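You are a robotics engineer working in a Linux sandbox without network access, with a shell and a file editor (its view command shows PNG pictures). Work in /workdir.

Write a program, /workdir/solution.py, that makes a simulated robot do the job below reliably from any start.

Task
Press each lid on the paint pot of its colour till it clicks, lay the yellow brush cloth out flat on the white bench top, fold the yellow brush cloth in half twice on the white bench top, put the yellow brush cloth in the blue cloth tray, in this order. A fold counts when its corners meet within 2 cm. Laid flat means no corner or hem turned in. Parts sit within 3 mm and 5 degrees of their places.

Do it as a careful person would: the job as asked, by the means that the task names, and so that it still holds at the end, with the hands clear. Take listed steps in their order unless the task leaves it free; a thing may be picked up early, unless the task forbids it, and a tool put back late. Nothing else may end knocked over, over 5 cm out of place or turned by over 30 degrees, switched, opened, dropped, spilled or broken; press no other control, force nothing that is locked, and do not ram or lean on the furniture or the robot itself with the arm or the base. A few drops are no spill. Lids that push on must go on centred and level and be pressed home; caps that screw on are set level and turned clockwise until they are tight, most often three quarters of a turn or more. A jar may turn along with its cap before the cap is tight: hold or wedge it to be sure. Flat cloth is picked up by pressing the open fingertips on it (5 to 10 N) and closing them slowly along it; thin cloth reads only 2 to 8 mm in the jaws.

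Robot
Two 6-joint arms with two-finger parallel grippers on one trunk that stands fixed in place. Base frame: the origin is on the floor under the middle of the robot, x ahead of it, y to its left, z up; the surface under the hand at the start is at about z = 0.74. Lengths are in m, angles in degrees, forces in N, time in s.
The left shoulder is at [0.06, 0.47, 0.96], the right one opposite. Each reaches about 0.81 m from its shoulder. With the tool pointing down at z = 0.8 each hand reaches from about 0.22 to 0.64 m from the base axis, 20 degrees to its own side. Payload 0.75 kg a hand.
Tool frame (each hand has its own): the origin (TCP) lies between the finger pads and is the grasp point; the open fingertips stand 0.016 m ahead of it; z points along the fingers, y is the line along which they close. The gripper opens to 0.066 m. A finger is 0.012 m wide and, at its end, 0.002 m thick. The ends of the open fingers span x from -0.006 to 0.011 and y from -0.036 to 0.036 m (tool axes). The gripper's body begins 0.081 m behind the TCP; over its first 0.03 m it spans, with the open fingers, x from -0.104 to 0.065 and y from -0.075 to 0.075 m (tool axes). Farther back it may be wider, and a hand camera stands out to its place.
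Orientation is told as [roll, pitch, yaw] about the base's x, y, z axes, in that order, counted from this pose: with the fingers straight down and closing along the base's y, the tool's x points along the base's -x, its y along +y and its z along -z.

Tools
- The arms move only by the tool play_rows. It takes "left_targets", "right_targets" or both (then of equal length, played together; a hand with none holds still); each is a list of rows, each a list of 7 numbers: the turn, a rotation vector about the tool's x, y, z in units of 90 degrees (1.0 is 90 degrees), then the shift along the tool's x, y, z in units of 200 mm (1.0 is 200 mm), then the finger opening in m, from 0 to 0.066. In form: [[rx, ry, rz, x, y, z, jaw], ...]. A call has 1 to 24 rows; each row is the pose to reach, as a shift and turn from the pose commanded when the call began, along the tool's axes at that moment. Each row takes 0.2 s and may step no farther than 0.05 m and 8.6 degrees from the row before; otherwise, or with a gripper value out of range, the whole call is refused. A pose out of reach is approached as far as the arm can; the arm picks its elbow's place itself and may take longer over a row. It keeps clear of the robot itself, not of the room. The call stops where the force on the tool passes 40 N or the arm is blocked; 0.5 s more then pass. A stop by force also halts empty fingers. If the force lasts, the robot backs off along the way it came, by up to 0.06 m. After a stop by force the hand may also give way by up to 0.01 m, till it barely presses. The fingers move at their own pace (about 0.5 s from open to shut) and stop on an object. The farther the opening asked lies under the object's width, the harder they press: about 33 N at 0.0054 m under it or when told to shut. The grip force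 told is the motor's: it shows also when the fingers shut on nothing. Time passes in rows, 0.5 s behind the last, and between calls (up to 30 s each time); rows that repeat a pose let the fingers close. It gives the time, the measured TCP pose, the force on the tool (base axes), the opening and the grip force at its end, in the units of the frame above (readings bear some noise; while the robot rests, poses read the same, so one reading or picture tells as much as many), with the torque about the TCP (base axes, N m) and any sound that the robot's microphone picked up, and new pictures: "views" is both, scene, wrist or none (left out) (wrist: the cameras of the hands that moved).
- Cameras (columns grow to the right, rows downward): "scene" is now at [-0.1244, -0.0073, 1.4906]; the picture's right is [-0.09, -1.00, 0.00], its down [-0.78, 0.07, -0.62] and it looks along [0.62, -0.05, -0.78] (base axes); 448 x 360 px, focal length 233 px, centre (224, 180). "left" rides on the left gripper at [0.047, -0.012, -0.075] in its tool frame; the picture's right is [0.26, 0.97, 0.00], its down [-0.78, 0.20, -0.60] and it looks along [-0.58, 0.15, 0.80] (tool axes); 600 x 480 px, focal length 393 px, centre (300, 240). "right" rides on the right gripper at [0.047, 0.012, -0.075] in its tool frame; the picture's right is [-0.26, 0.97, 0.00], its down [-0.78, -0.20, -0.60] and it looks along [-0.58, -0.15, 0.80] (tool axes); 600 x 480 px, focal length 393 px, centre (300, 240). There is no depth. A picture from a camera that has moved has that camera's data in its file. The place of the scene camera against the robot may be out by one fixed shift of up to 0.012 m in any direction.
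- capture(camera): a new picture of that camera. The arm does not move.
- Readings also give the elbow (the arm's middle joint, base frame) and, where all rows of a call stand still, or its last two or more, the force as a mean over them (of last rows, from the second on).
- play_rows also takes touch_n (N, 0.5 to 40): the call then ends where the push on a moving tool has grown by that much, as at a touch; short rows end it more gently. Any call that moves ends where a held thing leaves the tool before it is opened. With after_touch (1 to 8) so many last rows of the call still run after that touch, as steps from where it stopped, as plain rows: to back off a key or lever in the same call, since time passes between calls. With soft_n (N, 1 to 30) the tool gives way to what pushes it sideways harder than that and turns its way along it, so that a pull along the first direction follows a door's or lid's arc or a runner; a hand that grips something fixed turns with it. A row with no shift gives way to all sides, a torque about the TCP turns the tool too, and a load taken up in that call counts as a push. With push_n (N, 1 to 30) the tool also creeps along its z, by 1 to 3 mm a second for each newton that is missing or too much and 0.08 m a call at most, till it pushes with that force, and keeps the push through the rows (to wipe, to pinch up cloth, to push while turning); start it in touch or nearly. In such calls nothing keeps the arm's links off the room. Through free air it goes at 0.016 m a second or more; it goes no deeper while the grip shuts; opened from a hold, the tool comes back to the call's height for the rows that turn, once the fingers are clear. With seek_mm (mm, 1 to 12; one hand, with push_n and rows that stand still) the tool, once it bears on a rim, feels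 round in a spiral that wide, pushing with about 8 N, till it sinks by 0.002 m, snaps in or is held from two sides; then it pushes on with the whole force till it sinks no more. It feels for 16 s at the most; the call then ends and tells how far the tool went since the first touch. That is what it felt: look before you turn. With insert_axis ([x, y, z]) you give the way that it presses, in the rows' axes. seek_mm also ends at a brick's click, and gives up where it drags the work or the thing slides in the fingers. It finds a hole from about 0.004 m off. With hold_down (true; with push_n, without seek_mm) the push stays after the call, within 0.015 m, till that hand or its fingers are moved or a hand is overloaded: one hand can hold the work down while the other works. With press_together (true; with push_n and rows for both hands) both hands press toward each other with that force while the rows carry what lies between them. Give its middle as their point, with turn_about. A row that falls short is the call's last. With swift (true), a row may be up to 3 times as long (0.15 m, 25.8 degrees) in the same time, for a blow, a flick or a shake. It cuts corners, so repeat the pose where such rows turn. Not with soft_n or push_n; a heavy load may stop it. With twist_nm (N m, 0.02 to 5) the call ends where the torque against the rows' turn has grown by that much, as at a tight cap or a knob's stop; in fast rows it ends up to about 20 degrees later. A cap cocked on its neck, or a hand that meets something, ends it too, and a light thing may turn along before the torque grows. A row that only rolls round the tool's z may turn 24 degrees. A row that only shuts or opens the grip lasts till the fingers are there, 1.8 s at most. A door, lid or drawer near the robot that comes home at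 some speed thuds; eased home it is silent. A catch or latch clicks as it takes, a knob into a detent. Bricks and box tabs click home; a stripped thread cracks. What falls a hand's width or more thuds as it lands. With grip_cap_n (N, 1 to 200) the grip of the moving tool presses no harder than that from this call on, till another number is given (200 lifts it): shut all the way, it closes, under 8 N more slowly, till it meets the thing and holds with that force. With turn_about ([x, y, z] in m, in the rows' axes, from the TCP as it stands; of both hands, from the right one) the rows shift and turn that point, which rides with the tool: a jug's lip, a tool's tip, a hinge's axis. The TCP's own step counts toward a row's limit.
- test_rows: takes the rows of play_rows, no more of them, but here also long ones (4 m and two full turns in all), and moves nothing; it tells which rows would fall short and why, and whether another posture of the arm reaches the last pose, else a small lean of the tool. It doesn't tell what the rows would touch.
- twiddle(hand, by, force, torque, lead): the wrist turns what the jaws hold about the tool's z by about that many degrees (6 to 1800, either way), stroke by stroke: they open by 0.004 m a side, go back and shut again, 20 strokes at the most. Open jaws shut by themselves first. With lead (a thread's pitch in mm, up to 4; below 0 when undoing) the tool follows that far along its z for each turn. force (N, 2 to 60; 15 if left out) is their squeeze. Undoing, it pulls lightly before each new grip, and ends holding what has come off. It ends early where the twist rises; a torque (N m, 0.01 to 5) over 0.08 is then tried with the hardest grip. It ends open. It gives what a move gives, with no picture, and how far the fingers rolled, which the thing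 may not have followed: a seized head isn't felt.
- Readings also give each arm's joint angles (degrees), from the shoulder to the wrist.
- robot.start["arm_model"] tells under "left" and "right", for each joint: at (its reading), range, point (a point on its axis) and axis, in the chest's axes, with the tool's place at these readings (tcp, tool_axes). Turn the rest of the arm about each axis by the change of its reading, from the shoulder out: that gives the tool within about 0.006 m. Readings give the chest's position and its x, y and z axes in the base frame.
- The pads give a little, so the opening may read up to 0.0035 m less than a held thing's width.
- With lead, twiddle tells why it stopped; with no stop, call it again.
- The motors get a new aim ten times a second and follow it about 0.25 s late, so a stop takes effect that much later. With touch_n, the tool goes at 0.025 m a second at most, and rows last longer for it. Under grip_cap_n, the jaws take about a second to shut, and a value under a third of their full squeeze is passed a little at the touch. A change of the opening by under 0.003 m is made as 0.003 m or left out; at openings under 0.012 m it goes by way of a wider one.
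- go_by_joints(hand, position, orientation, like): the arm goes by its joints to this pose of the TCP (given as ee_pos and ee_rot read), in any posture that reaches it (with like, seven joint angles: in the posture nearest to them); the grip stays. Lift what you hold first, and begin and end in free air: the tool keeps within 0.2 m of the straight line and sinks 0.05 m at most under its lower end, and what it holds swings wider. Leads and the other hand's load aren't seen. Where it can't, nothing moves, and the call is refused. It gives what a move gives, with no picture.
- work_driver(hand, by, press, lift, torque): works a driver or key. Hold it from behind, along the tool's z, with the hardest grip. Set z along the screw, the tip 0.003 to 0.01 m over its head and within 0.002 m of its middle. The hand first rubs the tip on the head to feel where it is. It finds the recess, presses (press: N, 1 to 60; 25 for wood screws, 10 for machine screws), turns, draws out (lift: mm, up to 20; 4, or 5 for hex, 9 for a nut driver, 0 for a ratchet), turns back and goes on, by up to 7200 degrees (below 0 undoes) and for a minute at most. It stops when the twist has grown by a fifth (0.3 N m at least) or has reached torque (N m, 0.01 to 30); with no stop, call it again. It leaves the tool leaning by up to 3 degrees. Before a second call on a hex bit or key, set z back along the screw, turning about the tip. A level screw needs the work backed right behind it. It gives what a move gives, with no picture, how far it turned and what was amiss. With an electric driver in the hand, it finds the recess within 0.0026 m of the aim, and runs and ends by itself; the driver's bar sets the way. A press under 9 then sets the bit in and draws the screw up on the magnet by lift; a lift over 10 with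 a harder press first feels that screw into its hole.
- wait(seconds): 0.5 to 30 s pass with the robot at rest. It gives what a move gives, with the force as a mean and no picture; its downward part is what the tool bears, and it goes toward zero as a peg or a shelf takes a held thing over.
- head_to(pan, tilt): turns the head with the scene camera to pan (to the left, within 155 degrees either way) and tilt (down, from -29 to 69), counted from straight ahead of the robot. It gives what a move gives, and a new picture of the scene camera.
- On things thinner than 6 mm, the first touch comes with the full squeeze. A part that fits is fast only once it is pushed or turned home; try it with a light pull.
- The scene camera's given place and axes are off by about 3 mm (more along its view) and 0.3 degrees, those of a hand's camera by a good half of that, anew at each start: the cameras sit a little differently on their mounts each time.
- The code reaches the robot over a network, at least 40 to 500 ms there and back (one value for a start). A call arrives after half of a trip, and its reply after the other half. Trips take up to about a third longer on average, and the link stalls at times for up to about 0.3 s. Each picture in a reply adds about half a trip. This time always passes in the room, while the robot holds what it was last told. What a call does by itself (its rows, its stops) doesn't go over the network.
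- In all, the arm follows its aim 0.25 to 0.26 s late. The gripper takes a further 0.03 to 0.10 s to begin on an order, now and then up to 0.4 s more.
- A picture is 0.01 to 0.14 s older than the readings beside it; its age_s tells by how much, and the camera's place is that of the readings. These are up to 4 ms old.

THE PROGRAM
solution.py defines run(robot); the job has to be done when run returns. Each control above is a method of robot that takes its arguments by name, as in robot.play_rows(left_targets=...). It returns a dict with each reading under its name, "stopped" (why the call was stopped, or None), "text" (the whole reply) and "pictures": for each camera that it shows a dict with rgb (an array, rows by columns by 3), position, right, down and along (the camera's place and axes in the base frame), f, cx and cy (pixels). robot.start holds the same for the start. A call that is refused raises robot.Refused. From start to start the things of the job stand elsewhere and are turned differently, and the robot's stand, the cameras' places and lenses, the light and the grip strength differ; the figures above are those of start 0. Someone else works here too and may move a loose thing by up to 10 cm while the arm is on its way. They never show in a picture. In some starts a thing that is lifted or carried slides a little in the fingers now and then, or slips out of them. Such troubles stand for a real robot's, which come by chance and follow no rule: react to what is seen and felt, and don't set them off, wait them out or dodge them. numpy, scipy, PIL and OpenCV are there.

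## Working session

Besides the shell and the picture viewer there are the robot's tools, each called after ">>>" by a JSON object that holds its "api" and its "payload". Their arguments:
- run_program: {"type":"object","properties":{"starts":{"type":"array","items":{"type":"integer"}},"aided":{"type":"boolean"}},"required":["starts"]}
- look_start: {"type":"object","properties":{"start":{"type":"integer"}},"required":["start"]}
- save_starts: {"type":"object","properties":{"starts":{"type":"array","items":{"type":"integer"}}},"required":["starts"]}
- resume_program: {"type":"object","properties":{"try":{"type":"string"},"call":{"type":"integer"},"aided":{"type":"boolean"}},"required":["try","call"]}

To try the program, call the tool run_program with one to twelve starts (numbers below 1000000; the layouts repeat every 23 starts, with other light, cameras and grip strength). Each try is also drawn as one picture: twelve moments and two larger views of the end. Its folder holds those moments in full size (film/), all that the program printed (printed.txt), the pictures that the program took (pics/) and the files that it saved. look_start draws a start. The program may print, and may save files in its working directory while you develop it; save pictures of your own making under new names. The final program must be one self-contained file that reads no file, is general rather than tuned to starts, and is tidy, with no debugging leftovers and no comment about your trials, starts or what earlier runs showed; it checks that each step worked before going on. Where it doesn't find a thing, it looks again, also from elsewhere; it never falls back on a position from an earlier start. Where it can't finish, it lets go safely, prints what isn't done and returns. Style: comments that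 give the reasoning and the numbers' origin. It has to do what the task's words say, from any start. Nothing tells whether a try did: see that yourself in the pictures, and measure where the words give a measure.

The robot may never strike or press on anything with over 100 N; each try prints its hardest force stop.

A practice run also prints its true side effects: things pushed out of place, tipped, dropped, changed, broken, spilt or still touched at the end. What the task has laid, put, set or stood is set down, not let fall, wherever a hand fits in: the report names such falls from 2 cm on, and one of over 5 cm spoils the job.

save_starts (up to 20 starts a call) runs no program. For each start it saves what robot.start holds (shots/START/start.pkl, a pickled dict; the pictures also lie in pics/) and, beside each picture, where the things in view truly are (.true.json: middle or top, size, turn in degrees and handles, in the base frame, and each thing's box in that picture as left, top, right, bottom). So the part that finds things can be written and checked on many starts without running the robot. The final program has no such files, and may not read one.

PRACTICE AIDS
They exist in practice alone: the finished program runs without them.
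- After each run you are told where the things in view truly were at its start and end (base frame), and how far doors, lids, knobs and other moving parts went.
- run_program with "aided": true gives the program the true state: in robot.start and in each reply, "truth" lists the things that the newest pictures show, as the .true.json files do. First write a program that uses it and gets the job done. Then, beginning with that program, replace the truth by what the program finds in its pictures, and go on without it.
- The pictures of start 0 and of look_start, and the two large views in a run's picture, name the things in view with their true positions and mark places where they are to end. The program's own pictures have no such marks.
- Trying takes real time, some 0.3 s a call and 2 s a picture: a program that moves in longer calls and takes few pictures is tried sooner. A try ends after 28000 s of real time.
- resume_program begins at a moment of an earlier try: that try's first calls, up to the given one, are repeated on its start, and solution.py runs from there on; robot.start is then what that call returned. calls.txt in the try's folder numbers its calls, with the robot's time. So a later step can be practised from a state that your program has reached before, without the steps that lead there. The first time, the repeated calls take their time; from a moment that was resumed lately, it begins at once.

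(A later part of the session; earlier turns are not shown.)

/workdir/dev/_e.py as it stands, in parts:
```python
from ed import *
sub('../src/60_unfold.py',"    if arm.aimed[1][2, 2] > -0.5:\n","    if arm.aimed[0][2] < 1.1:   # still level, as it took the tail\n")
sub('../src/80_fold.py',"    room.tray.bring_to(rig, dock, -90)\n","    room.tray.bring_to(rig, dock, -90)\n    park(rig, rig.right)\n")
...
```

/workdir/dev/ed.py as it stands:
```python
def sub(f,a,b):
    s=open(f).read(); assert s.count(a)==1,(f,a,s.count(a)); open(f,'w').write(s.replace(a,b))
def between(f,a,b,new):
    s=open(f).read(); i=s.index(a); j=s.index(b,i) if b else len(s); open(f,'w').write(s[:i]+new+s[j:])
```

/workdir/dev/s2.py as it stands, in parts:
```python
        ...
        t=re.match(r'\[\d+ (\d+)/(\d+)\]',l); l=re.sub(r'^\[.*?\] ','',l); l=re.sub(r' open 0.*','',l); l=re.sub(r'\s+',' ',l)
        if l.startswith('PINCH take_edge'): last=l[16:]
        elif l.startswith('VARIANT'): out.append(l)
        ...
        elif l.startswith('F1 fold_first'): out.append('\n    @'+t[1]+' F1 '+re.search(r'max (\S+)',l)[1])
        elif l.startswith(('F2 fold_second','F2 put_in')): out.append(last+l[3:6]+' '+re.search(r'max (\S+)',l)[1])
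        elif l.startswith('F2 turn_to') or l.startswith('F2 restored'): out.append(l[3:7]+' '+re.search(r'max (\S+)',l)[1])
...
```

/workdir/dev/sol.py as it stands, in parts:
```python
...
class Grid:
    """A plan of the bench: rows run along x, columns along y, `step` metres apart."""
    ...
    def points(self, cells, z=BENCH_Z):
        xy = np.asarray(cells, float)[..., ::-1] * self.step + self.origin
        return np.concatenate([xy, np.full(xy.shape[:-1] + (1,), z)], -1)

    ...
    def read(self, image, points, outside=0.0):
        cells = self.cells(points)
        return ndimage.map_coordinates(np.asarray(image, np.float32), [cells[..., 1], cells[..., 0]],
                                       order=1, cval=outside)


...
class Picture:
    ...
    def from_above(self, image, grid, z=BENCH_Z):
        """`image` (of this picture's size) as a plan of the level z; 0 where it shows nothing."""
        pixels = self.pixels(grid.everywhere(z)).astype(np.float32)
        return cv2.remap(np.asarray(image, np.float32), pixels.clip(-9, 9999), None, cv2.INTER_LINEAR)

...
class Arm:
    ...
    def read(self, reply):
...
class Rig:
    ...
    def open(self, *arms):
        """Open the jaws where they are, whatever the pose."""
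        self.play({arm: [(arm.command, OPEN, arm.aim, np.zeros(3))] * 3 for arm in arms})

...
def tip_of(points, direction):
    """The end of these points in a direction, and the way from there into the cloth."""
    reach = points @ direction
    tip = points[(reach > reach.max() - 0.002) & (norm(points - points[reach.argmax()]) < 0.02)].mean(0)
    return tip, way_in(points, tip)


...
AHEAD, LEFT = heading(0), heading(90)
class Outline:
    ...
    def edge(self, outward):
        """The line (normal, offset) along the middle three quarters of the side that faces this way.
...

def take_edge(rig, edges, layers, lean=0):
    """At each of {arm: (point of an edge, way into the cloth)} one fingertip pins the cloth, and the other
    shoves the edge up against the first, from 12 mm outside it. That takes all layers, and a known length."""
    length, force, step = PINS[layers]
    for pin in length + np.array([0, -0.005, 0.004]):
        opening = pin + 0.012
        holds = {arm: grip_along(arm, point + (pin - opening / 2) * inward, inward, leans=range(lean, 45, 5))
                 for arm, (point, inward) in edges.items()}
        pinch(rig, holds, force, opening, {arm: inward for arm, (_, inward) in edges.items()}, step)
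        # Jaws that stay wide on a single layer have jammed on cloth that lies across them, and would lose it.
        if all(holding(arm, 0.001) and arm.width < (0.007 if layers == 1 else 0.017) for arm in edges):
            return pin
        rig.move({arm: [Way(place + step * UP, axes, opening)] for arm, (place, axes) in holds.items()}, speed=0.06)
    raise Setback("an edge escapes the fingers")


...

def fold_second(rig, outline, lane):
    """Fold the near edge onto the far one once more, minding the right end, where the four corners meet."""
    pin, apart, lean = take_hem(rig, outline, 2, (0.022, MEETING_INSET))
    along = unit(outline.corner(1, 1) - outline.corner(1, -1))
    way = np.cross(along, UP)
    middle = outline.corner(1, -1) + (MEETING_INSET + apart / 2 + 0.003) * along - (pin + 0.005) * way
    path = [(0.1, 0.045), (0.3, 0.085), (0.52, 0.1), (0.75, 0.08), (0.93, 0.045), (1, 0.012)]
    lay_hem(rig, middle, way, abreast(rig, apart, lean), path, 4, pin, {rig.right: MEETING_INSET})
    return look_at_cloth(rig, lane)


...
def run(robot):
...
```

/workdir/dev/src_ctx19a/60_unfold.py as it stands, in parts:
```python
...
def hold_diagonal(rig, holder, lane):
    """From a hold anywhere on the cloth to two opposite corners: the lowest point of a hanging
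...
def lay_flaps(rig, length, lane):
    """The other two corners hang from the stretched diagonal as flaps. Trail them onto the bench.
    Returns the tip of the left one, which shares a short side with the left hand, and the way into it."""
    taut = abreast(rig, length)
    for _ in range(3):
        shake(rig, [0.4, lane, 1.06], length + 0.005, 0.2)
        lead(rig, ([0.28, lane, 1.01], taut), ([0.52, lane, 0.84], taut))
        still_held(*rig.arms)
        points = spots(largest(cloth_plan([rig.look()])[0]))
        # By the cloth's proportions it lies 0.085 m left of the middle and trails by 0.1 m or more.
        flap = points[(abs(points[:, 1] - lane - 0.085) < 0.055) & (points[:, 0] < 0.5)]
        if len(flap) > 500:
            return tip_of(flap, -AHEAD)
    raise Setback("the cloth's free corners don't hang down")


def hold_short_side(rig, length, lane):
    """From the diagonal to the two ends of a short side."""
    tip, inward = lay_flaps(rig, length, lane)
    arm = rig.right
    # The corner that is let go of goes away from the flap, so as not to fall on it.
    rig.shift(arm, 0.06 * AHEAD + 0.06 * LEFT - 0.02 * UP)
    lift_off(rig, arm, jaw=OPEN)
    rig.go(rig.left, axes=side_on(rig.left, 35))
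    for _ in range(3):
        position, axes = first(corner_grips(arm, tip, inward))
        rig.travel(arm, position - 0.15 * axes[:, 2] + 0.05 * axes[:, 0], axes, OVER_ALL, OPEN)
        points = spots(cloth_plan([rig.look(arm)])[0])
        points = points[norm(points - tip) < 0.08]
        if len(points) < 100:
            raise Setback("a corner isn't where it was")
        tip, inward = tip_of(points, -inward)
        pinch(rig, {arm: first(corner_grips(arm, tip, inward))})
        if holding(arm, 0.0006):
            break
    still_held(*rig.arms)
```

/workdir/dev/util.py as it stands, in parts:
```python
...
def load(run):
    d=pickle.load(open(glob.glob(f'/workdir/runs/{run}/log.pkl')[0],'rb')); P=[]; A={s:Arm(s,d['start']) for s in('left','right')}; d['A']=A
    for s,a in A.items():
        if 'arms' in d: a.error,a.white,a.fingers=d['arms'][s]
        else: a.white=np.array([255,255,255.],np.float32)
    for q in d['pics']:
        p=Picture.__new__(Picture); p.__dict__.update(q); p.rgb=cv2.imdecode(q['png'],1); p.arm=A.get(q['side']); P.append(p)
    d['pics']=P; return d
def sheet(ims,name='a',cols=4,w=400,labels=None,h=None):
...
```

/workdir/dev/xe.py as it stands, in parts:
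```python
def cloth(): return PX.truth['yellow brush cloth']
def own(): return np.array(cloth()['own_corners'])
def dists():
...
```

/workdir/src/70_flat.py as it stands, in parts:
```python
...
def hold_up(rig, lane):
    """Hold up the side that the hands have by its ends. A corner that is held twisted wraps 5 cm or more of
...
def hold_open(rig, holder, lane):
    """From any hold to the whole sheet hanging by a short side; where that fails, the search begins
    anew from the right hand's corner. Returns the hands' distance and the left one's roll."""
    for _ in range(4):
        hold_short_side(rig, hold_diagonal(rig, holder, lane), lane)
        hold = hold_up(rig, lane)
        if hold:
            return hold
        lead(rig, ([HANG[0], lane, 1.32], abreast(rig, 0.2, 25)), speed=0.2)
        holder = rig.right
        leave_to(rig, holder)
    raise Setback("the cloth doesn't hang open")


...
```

View /workdir/dev/a.png

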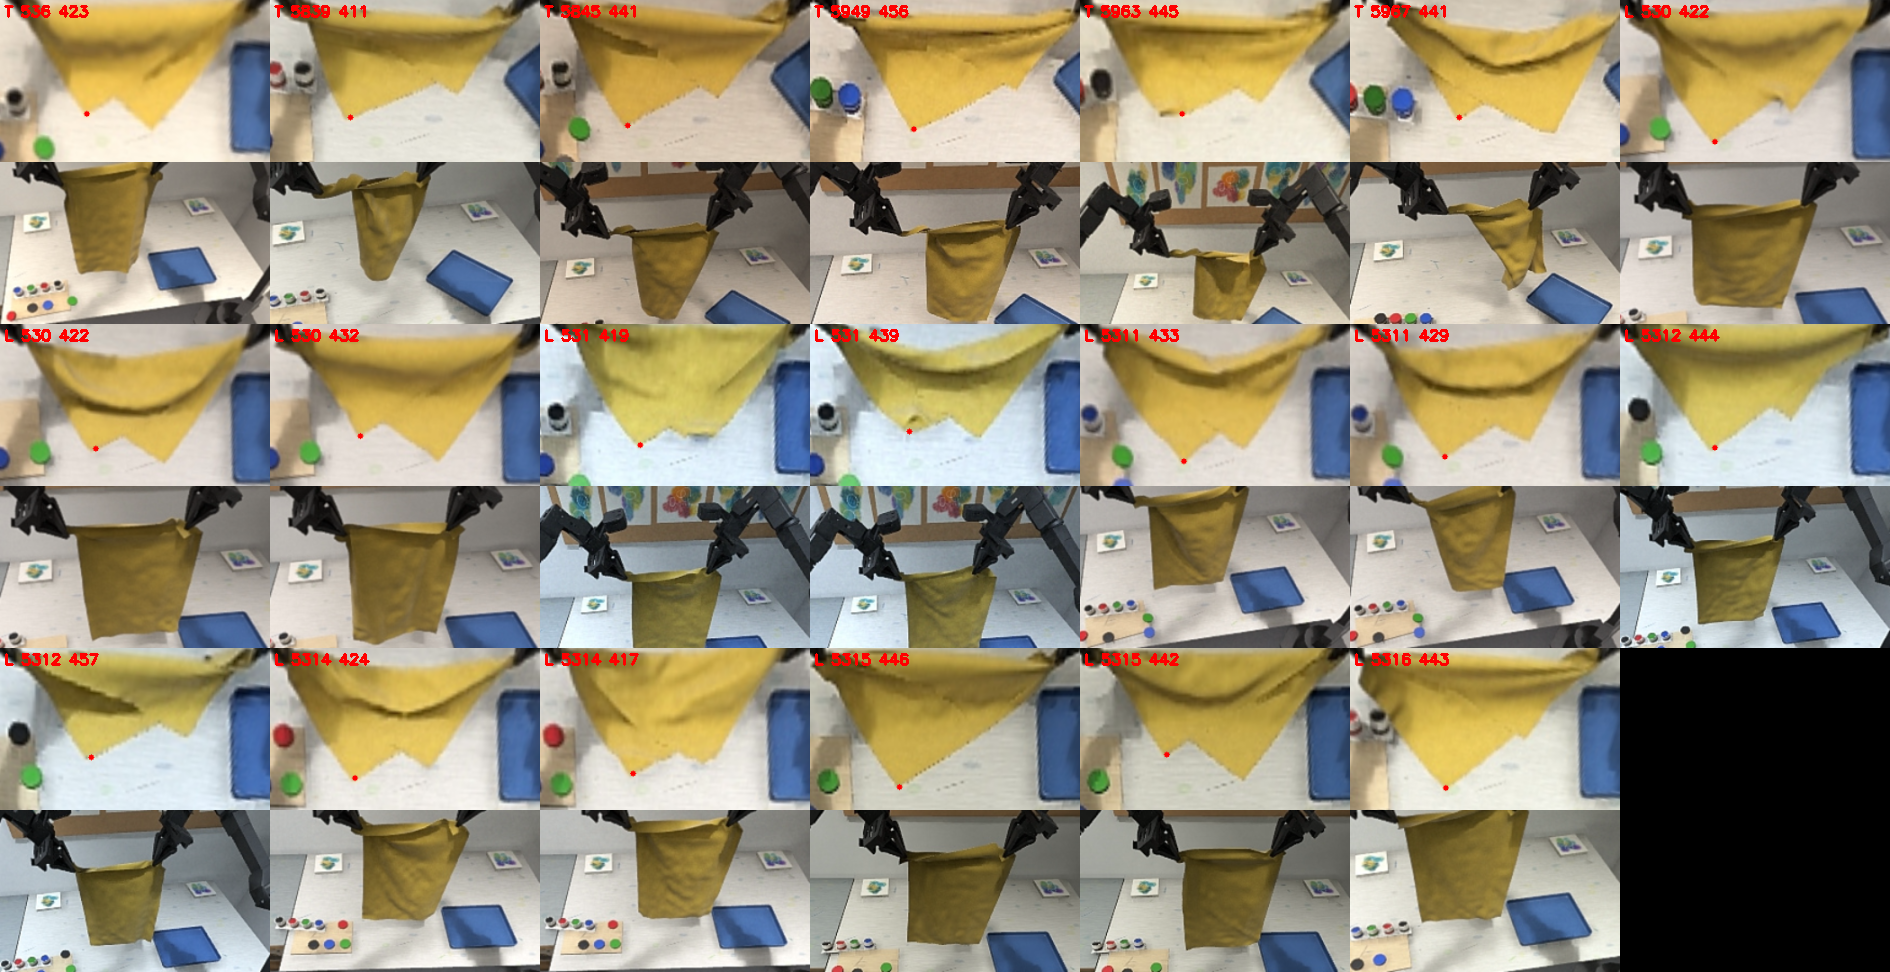

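```bash
cd /workdir && python3 - <<'E'
import sys; sys.path.insert(0,'dev')
from ed import *
f='src/60_unfold.py'
sub(f,'''which shares a short side with the left hand, and the way into it."""''','''which shares a short side with the left hand, and the way into it;
    or None if it stays wrapped round the diagonal."""''')
between(f,"        # By the cloth's proportions",'    arm = rig.right\n    # The corner that is let go','''        # By the cloth's proportions it lies 0.085 m left of the middle and trails by 0.1 m or more.
        flap = points[(abs(points[:, 1] - lane - 0.085) < 0.055) & (points[:, 0] < 0.5)]
        if len(flap) > 500 and flap[:, 0].min() < 0.425:
            return tip_of(flap, -AHEAD)
    return None


def hold_short_side(rig, tip, inward):
    """From the diagonal to the two ends of a short side, by way of the flap with this tip."""
''')
sub('src/70_flat.py','''        hold_short_side(rig, hold_diagonal(rig, holder, lane), lane)
        hold = hold_up(rig, lane)
        if hold:
            return hold
''','''        flap = lay_flaps(rig, hold_diagonal(rig, holder, lane), lane)
        if flap:
            hold_short_side(rig, *flap)
            hold = hold_up(rig, lane)
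            if hold:
                return hold
''')
E
cd dev; cat > y6.py <<'E'
from util import *
import os
ims=[];lab=[];rows=[]
for f in sorted(glob.glob('/workdir/runs/05[89]_start*/log.txt')):
    L=open(f).read().split('\n'); run=f.split('/')[-2]; d=None
    for i,l in enumerate(L):
        if 'F2 fold_second' not in l: continue
        j=max(k for k in range(i) if 'PINCH take_edge' in L[k]); n=int(re.match(r'\[(\d+)',L[j])[1]); w=eval(L[j].split('take_edge ')[1])
        res=re.search(r'max (\d+)',l)[1]; prev=[x for x in L[:j] if 'F1 turn_half' in x][-1]; edge=[x for x in L[j:i] if 'EDGE right' in x][0]; mv=[x for x in L[j:i] if 'moved' in x][0]
        sq=lambda s:re.sub(r'\[ ','[',re.sub(r'\s+',' ',s))
        d=d or load(run); P=[p for p in d['pics'] if p.tag=='pinched' and n<p.n<n+5 and p.side=='right']
        rows.append((w[1],run[1:3]+run[9:],w,res,sq(re.search(r' R (.*?) max',prev)[1]),sq(edge.split('up)')[1]),sq(mv.split('moved')[1]),sq(l.split('fold_second')[1].split(' z')[0]),P[0].rgb if P else None,'STOP' if 'stopped in' in L[j-1] else ''))
rows.sort(key=lambda r:r[0])
for r in rows: print(*r[1:8],r[9],sep=' | ')
sheet([r[8][60:400,80:520] for r in rows],'a',6,320,['%s %.1f ->%s'%(r[1],r[0],r[3]) for r in rows])
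E
python3 y6.py
```

```text
5953 | [6.5, 2.3] | 36 | [-8 1] z [1 7 20 6] |  [-8 -31 6] [-23 -28 1] |  [-7 1] [-7 2] [30 16] [14 25] |  [5 -1] [0 34] [8 2] | 
5963 | [6.3, 2.4] | 42 | [0 12] z [4 11 3 1] |  [3 -31 14] [-11 -30 1] |  [-8 3] [-8 3] [30 17] [28 17] |  [-2 11] [-12 40] [-13 32] | 
5835 | [5.6, 2.6] | 5 | [1 15] z [1 9 7 2] |  [-3 -36 31] [-10 -32 -4] |  [-6 2] [-7 2] [20 11] [28 15] |  [0 5] [-2 5] [2 4] | 
5953 | [9.6, 2.6] | 47 | [-9 2] z [1 10 16 5] |  [-3 -28 22] [2 -45 -9] |  [-18 9] [-16 10] [36 17] [43 9] |  [9 0] [-7 39] [9 -6] | STOP
5946 | [4.9, 2.7] | 13 | [-4 18] z [1 13 25 1] |  [-5 -37 35] [-9 -21 21] |  [-7 3] [-6 4] [27 4] [39 24] |  [-5 8] [6 2] [-5 -1] | 
5963 | [2.7, 2.7] | 59 | [17 1] z [1 13 11 1] |  [-10 -42 7] [2 -22 -1] |  [-11 7] [-9 6] [22 10] [35 14] |  [32 -10] [39 44] [8 28] | 
5965 | [3.4, 2.7] | 42 | [-7 3] z [1 8 15 4] |  [-2 -30 13] [-11 -29 4] |  [-11 0] [-11 0] [34 23] [27 30] |  [8 -1] [-7 38] [-1 11] | 
5950 | [11.5, 2.9] | 20 | [-5 0] z [1 11 13 1] |  [-8 -31 6] [-4 -21 -12] |  [-8 4] [-8 5] [25 14] [28 30] |  [5 1] [-6 9] [4 -7] | 
5950 | [7.7, 2.9] | 21 | [1 11] z [5 5 7 1] |  [11 -47 28] [-1 -32 9] |  [-6 6] [-5 6] [35 6] [32 20] |  [-12 1] [4 2] [7 -7] | 
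5949 | [3, 3] | 28 | [0 -6] z [1 14 9 3] |  [-5 -36 -3] [-7 -24 -12] |  [-6 5] [-3 6] [31 10] [22 22] |  [9 -16] [-1 10] [-8 -9] | 
5845 | [3.9, 3.1] | 46 | [1 -3] z [1 10 14 2] |  [-8 -43 -2] [2 -35 6] |  [-10 7] [-11 7] [25 8] [32 15] |  [11 -6] [3 35] [-27 1] | 
5949 | [3.7, 3.2] | 19 | [-2 1] z [1 12 11 2] |  [-1 -30 8] [-8 -27 -2] |  [-9 6] [-8 6] [34 18] [28 22] |  [4 -2] [-4 15] [2 4] | 
5825 | [4.6, 4.2] | 9 | [-12 4] z [1 11 17 1] |  [-24 -25 2] [-19 -36 -6] |  [-3 8] [-2 10] [19 9] [28 10] |  [4 3] [-3 8] [3 2] | 
5954 | [4.7, 4.3] | 15 | [-5 5] z [1 12 12 1] |  [-7 -40 3] [-4 -43 -4] |  [-8 7] [-7 8] [26 8] [34 10] |  [1 1] [-1 8] [3 -6] | 
5956 | [4.6, 4.7] | 8 | [-1 9] z [6 8 9 1] |  [-16 -37 6] [-15 -40 -6] |  [-6 4] [-6 5] [19 15] [29 14] |  [3 6] [3 6] [6 -2] | 
5834 | [3.2, 5.4] | 16 | [-2 2] z [1 11 10 1] |  [-9 -46 6] [-7 -44 -4] |  [-7 7] [-8 8] [36 11] [39 15] |  [6 0] [8 13] [3 5] | 
5946 | [4.7, 6.1] | 41 | [-3 11] z [1 8 14 1] |  [-3 -21 30] [-19 -38 -6] |  [-21 -6] [-19 -5] [32 26] [29 11] |  [2 2] [-12 39] [-12 34] | STOP
5953 | [3.1, 6.2] | 16 | [-9 7] z [1 15 23 5] |  [-2 -18 32] [-28 -30 -1] |  [-3 2] [-3 4] [31 25] [12 19] |  [2 -1] [7 -5] [10 -13] | 
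5965 | [12.3, 6.4] | 10 | [-4 3] z [4 10 13 1] |  [-12 -37 0] [-11 -43 -6] |  [-6 1] [-5 1] [24 10] [29 8] |  [-1 3] [-4 5] [1 -4] | 
5964 | [4.3, 6.6] | 10 | [0 3] z [1 8 12 5] |  [-10 -40 -4] [-7 -38 -7] |  [-6 4] [-7 5] [31 11] [37 13] |  [7 0] [6 5] [4 -4] | 
5828 | [5.2, 7] | 11 | [-1 9] z [7 10 13 7] |  [-15 -45 11] [-13 -44 -2] |  [-9 4] [-9 4] [24 4] [35 7] |  [3 5] [6 10] [4 3] | 
5965 | [5, 7.3] | 7 | [-4 5] z [1 10 14 3] |  [-10 -41 4] [-9 -42 -6] |  [-6 3] [-6 5] [24 8] [30 11] |  [6 1] [1 4] [4 -2] | 
5824 | [4.3, 7.4] | 9 | [-1 13] z [1 12 14 1] |  [-5 -43 18] [-12 -39 -6] |  [-8 -1] [-7 -1] [22 11] [28 16] |  [5 2] [1 8] [-4 2] | 
5838 | [5.3, 7.5] | 11 | [-3 8] z [1 4 16 5] |  [-21 -37 6] [-22 -37 -5] |  [-8 2] [-7 4] [11 6] [18 10] |  [11 -1] [6 0] [5 -4] | 
5946 | [9.7, 8.1] | 9 | [-4 7] z [1 6 19 2] |  [-20 -35 -1] [-20 -41 -4] |  [-6 1] [-5 3] [21 9] [29 8] |  [2 3] [-3 7] [-1 -2] | 
5966 | [12.2, 8.9] | 7 | [-2 8] z [1 11 11 1] |  [-24 -32 -1] [-22 -35 -6] |  [-7 2] [-6 3] [12 16] [23 16] |  [1 6] [2 7] [3 1] | 
5949 | [9.5, 11.2] | 11 | [-2 7] z [4 12 16 1] |  [-2 -40 31] [-7 -32 1] |  [-6 6] [-5 7] [29 7] [30 18] |  [1 2] [7 -3] [7 -8] | 
```

View /workdir/dev/a.png

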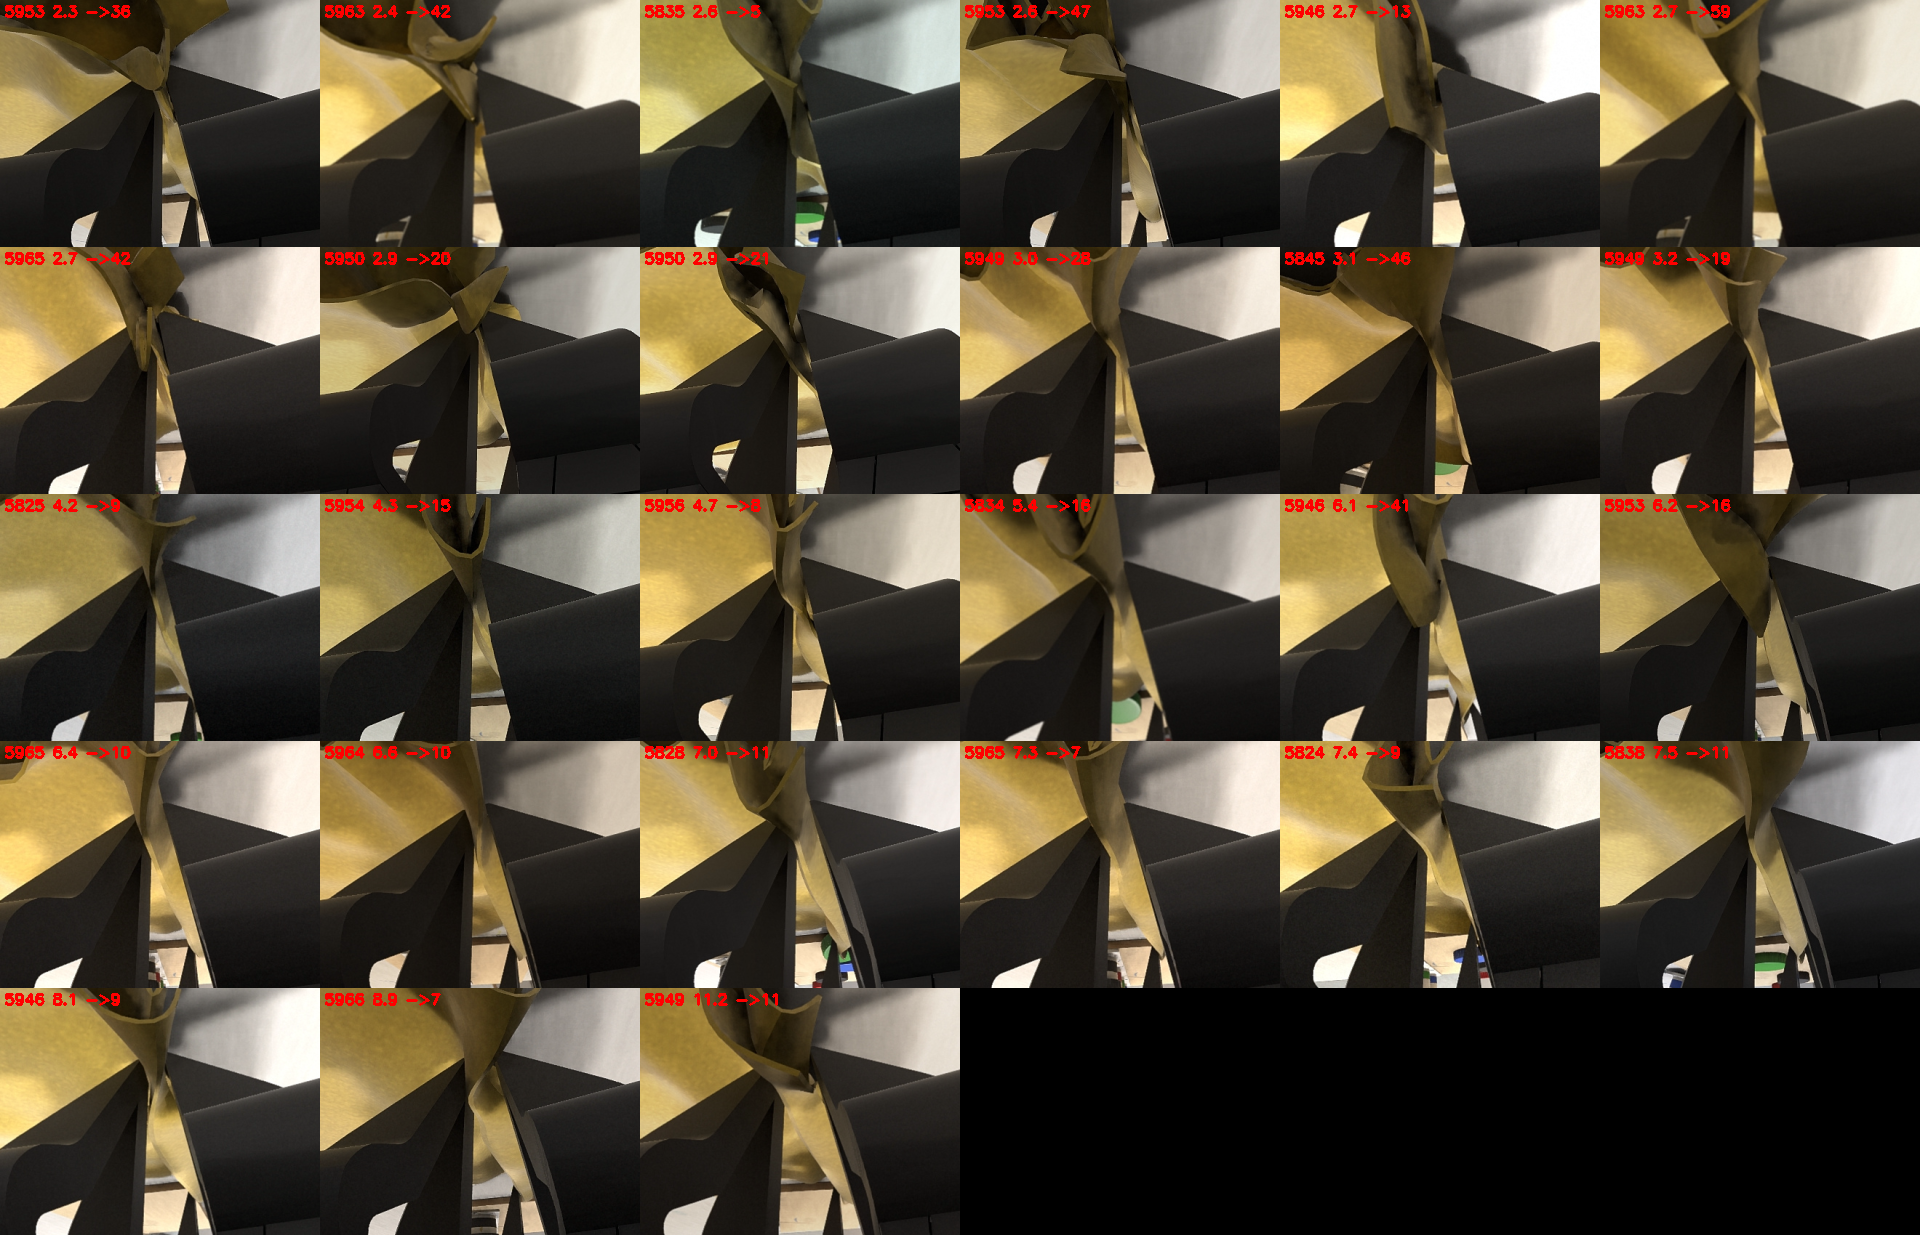

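```bash
cd /workdir/dev && cat > y7.py <<'E'
from util import *
import os
ims=[];lab=[]
for f in sorted(glob.glob('/workdir/runs/05[89]_start*/log.txt')):
    L=open(f).read().split('\n'); run=f.split('/')[-2]; d=None
    for i,l in enumerate(L):
        if 'F2 fold_second' not in l: continue
        res=int(re.search(r'max (\d+)',l)[1])
        if res<19: continue
        sq=lambda s:re.sub(r'\[ ','[',re.sub(r'\s+',' ',s))
        n=int(re.match(r'\[(\d+)',l)[1]); h=[x for x in L[:i] if 'F2 held' in x][-1]; r=[x for x in L[:i] if 'F2 rolled' in x][-1]
        print(run[9:],*[sq(x.split('F2')[1].split(' max')[0]) for x in(h,r,l)],sep=' |')
        d=d or load(run); P=[p for p in d['pics'] if n-3<p.n<=n]; o=np.array(P[-1].truth['yellow brush cloth']['own_corners']); c=o[np.argmin(o[:,2])]
        H=[p for p in d['pics'] if p.tag=='held' and p.side=='right' and p.n<n][-1]
        G=Grid(c[0]-.09,c[0]+.03,c[1]-.03,c[1]+.13,.0005)
        ims.append(H.rgb[20:320,80:480]); lab.append(run[9:]+' %d'%res)
        for p in P[:2]:
            ims.append(np.dstack([p.from_above(p.rgb[...,k],G,.748) for k in range(3)])[::-1,::-1]); lab.append(p.side)
sheet(ims,'a',6,320,lab)
E
python3 y7.py
```

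```text
45 | held [9 -7] [9 -57] [1 -47] z [1 9 18 26] | rolled [11 -6] [8 0] [-32 -2] z [1 5 27 8] | fold_second [11 -6] [3 35] [-27 1] z [1 4 1 5]Traceback (most recent call last):
  File "/workdir/dev/y7.py", line 11, in <module>
    n=int(re.match(r'\[(\d+)',l)[1]); h=[x for x in L[:i] if 'F2 held' in x][-1]; r=[x for x in L[:i] if 'F2 rolled' in x][-1]
                                                                                    ~~~~~~~~~~~~~~~~~~~~~~~~~~~~~~~~~~~~~~^^^^
IndexError: list index out of range
```

View /workdir/dev/a.png

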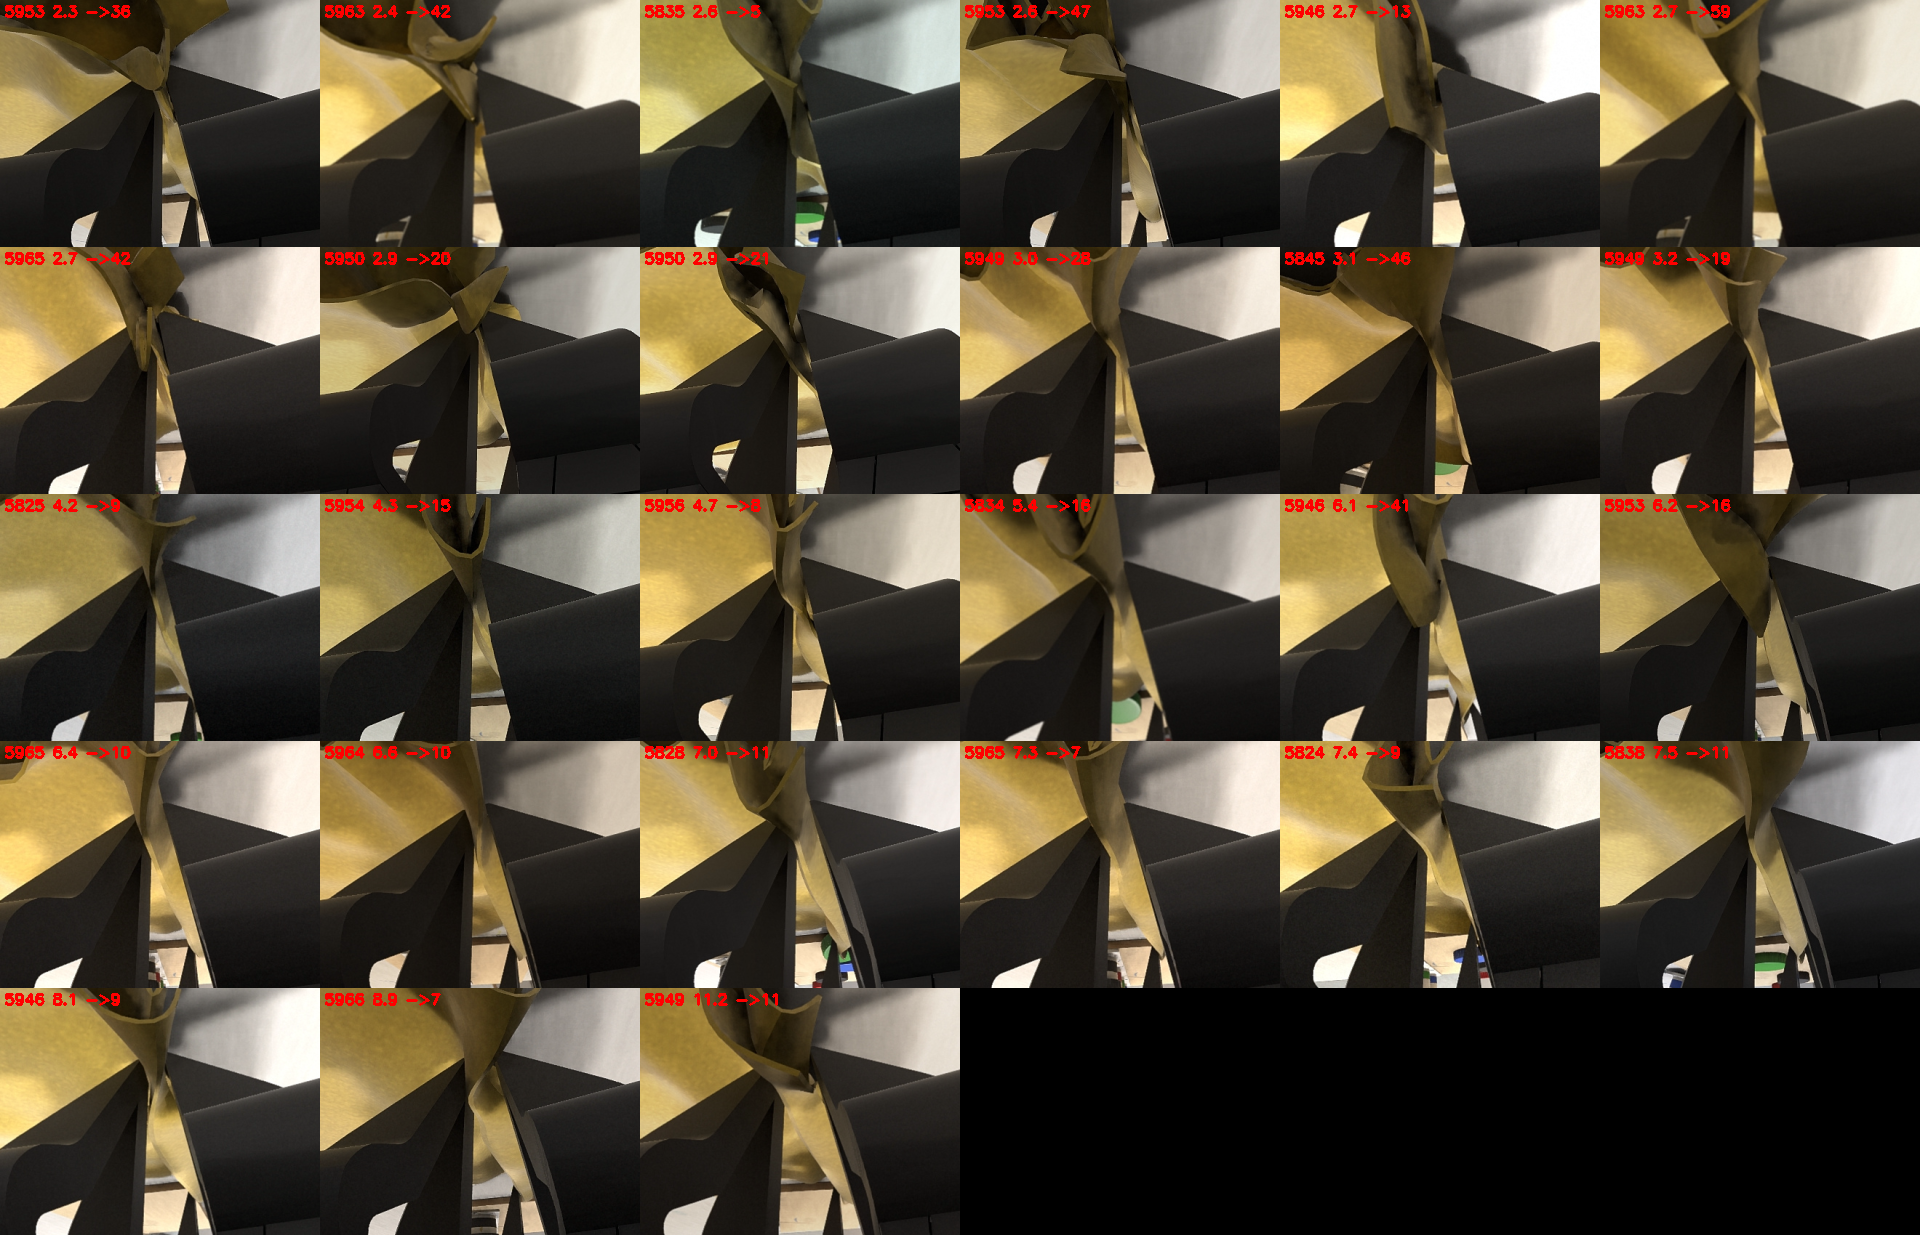

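```bash
cd /workdir/dev && sed -i "s/r=\[x for x in L\[:i\] if 'F2 rolled' in x\]\[-1\]/r=([' F2 -']+[x for x in L[:i] if 'F2 rolled' in x])[-1]/" y7.py && python3 y7.py && grep -h "F2 rolled" ../runs/05[38]*/log.txt -A2 | grep -E "F2" | sed 's/ \+/ /g; s/\[ /[/g; s/^\[[^]]*\] F2//; s/ at .*//' | paste - - | cut -c1-170
```

```text
45 | held [9 -7] [9 -57] [1 -47] z [1 9 18 26] | rolled [11 -6] [8 0] [-32 -2] z [1 5 27 8] | fold_second [11 -6] [3 35] [-27 1] z [1 4 1 5]
46 | held [1 2] [-32 -25] [-22 -44] z [1 9 57 20] | - | fold_second [2 2] [-12 39] [-12 34] z [1 7 1 9]
49 | held [11 -13] [-7 -58] [-19 -59] z [1 11 20 11] | - | fold_second [9 -16] [-1 10] [-8 -9] z [1 9 11 15]
49 | held [1 -2] [-12 -47] [-15 -52] z [1 9 28 15] | - | fold_second [4 -2] [-4 15] [2 4] z [1 2 4 14]
50 | held [3 0] [-8 -47] [-24 -52] z [1 7 27 6] | - | fold_second [5 1] [-6 9] [4 -7] z [1 2 21 14]
50 | held [-12 2] [7 -26] [-2 -45] z [6 6 44 40] | - | fold_second [-12 1] [4 2] [7 -7] z [3 3 5 10]
53 | held [8 0] [-10 -38] [4 -24] z [1 8 46 22] | - | fold_second [9 0] [-7 39] [9 -6] z [1 2 3 17]
53 | held [5 -1] [-14 -53] [-12 -33] z [1 6 25 14] | - | fold_second [5 -1] [0 34] [8 2] z [1 2 4 4]
63 | held [31 -11] [31 -54] [12 -41] z [1 3 30 21] | - | fold_second [32 -10] [39 44] [8 28] z [1 1 1 6]
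63 | held [-3 10] [-13 -33] [-14 -48] z [4 11 32 21] | - | fold_second [-2 11] [-12 40] [-13 32] z [1 3 13 18]
65 | held [8 -1] [-22 -39] [-22 -48] z [1 7 33 25] | - | fold_second [8 -1] [-7 38] [-1 11] z [1 2 11 16]
 rolled [3 3] [-8 18] [-14 13] z [1 3 18 21] max 20/28	 fold_second [3 3] [-6 21] [-12 15] z [1 3 13 19] max 22/26
 rolled [-2 3] [-3 2] [-3 -5] z [2 5 13 20] max 8/19	 fold_second [-1 1] [0 3] [2 -6] z [1 3 5 16] max 9/16
 rolled [0 8] [-2 3] [-1 -4] z [1 3 15 14] max 12/16	 fold_second [0 8] [-2 3] [-1 -3] z [1 3 15 13] max 11/15
 rolled [-2 6] [-3 5] [-8 -36] z [3 5 12 24] max 43/47	 fold_second [-3 5] [-3 8] [-5 -8] z [2 3 7 20] max 16/21
 rolled [8 3] [7 -2] [-73 -130] z [1 3 11 10] max 157/157	 fold_second [8 3] [10 -1] [-73 -130] z [1 2 6 10] max 157/157
 rolled [3 2] [0 4] [-1 -12] z [1 3 3 27] max 16/29	 fold_second [3 1] [1 4] [3 -6] z [1 3 3 18] max 10/18
 rolled [8 -3] [-5 20] [-4 13] z [1 1 4 6] max 26/26	 fold_second [8 -3] [-4 20] [-3 12] z [1 1 5 6] max 25/26
 rolled [4 5] [7 4] [-4 -1] z [1 3 9 10] max 13/13	 fold_second [4 5] [7 5] [-3 -1] z [1 3 5 7] max 12/12
 rolled [8 -5] [-16 31] [-4 26] z [1 2 15 14] max 44/45	 fold_second [8 -5] [-16 31] [-4 26] z [1 2 15 14] max 44/45
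 rolled [0 4] [-1 5] [1 0] z [4 6 16 14] max 5/13	 fold_second [1 4] [-1 6] [2 1] z [3 6 14 12] max 6/13
 rolled [5 4] [5 8] [5 -2] z [1 4 7 16] max 10/16	 fold_second [5 4] [5 8] [5 -2] z [1 4 7 15] max 10/15
 rolled [2 3] [1 9] [1 0] z [1 3 5 14] max 9/13	 fold_second [3 4] [2 10] [3 2] z [1 3 4 7] max 10/10
 rolled [4 3] [-3 3] [4 -5] z [1 3 15 14] max 11/15	 fold_second [4 3] [-3 4] [5 -4] z [1 3 14 9] max 11/14
 rolled [2 6] [3 8] [3 -2] z [1 3 3 16] max 10/16	 fold_second [2 6] [5 8] [5 1] z [1 3 3 12] max 9/12
 rolled [5 2] [-5 40] [-4 31] z [1 3 1 3] max 40/40	 fold_second [5 2] [-5 40] [-4 31] z [1 3 1 3] max 40/40
 rolled [1 7] [-7 34] [-12 15] z [1 1 8 33] max 34/37	 rolled [9 -4] [12 4] [4 -5] z [1 1 19 19] max 13/22
 fold_second [8 -4] [14 8] [4 0] z [1 1 1 9] max 16/16	 rolled [1 2] [-2 8] [-8 -1] z [1 5 7 25] max 11/25
 fold_second [1 2] [-1 8] [-7 1] z [1 4 5 20] max 9/20	 rolled [5 -2] [0 11] [4 1] z [1 5 3 12] max 14/14
 fold_second [4 -3] [0 10] [4 1] z [1 4 3 10] max 14/14	 rolled [1 1] [-4 5] [-4 -3] z [1 2 19 17] max 8/19
 fold_second [1 2] [-1 9] [-3 -1] z [1 2 10 10] max 10/13	 rolled [-10 10] [1 2] [-4 0] z [1 5 6 7] max 14/15
 fold_second [-10 11] [1 3] [-6 2] z [1 4 4 6] max 15/15	 rolled [-3 0] [-6 4] [-3 -4] z [1 9 14 12] max 8/15
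 fold_second [-3 0] [-6 5] [-3 -4] z [1 8 13 11] max 9/14	 rolled [5 2] [0 8] [-6 3] z [1 3 4 15] max 11/16
 fold_second [5 2] [1 8] [-4 2] z [1 3 4 10] max 9/11	 rolled [5 4] [-3 8] [1 3] z [1 3 3 11] max 10/11
 fold_second [4 3] [-3 8] [3 2] z [1 3 3 8] max 9/10	 rolled [3 5] [6 9] [3 1] z [3 5 8 15] max 10/12
 fold_second [3 5] [6 10] [4 3] z [2 5 7 10] max 11/12	 rolled [6 0] [7 13] [1 5] z [1 2 5 6] max 15/16
 fold_second [6 0] [8 13] [3 5] z [1 2 5 6] max 16/16	 rolled [0 5] [-3 5] [-2 -3] z [1 3 12 25] max 8/24
 fold_second [0 5] [-2 5] [2 4] z [1 3 11 12] max 5/12	 rolled [10 -1] [5 0] [2 -5] z [1 5 6 20] max 10/20
 fold_second [11 -1] [6 0] [5 -4] z [1 2 3 6] max 11/11	 rolled [11 -6] [8 0] [-32 -2] z [1 5 27 8] max 43/45
 fold_second [11 -6] [3 35] [-27 1] z [1 4 1 5] max 46/46	
```

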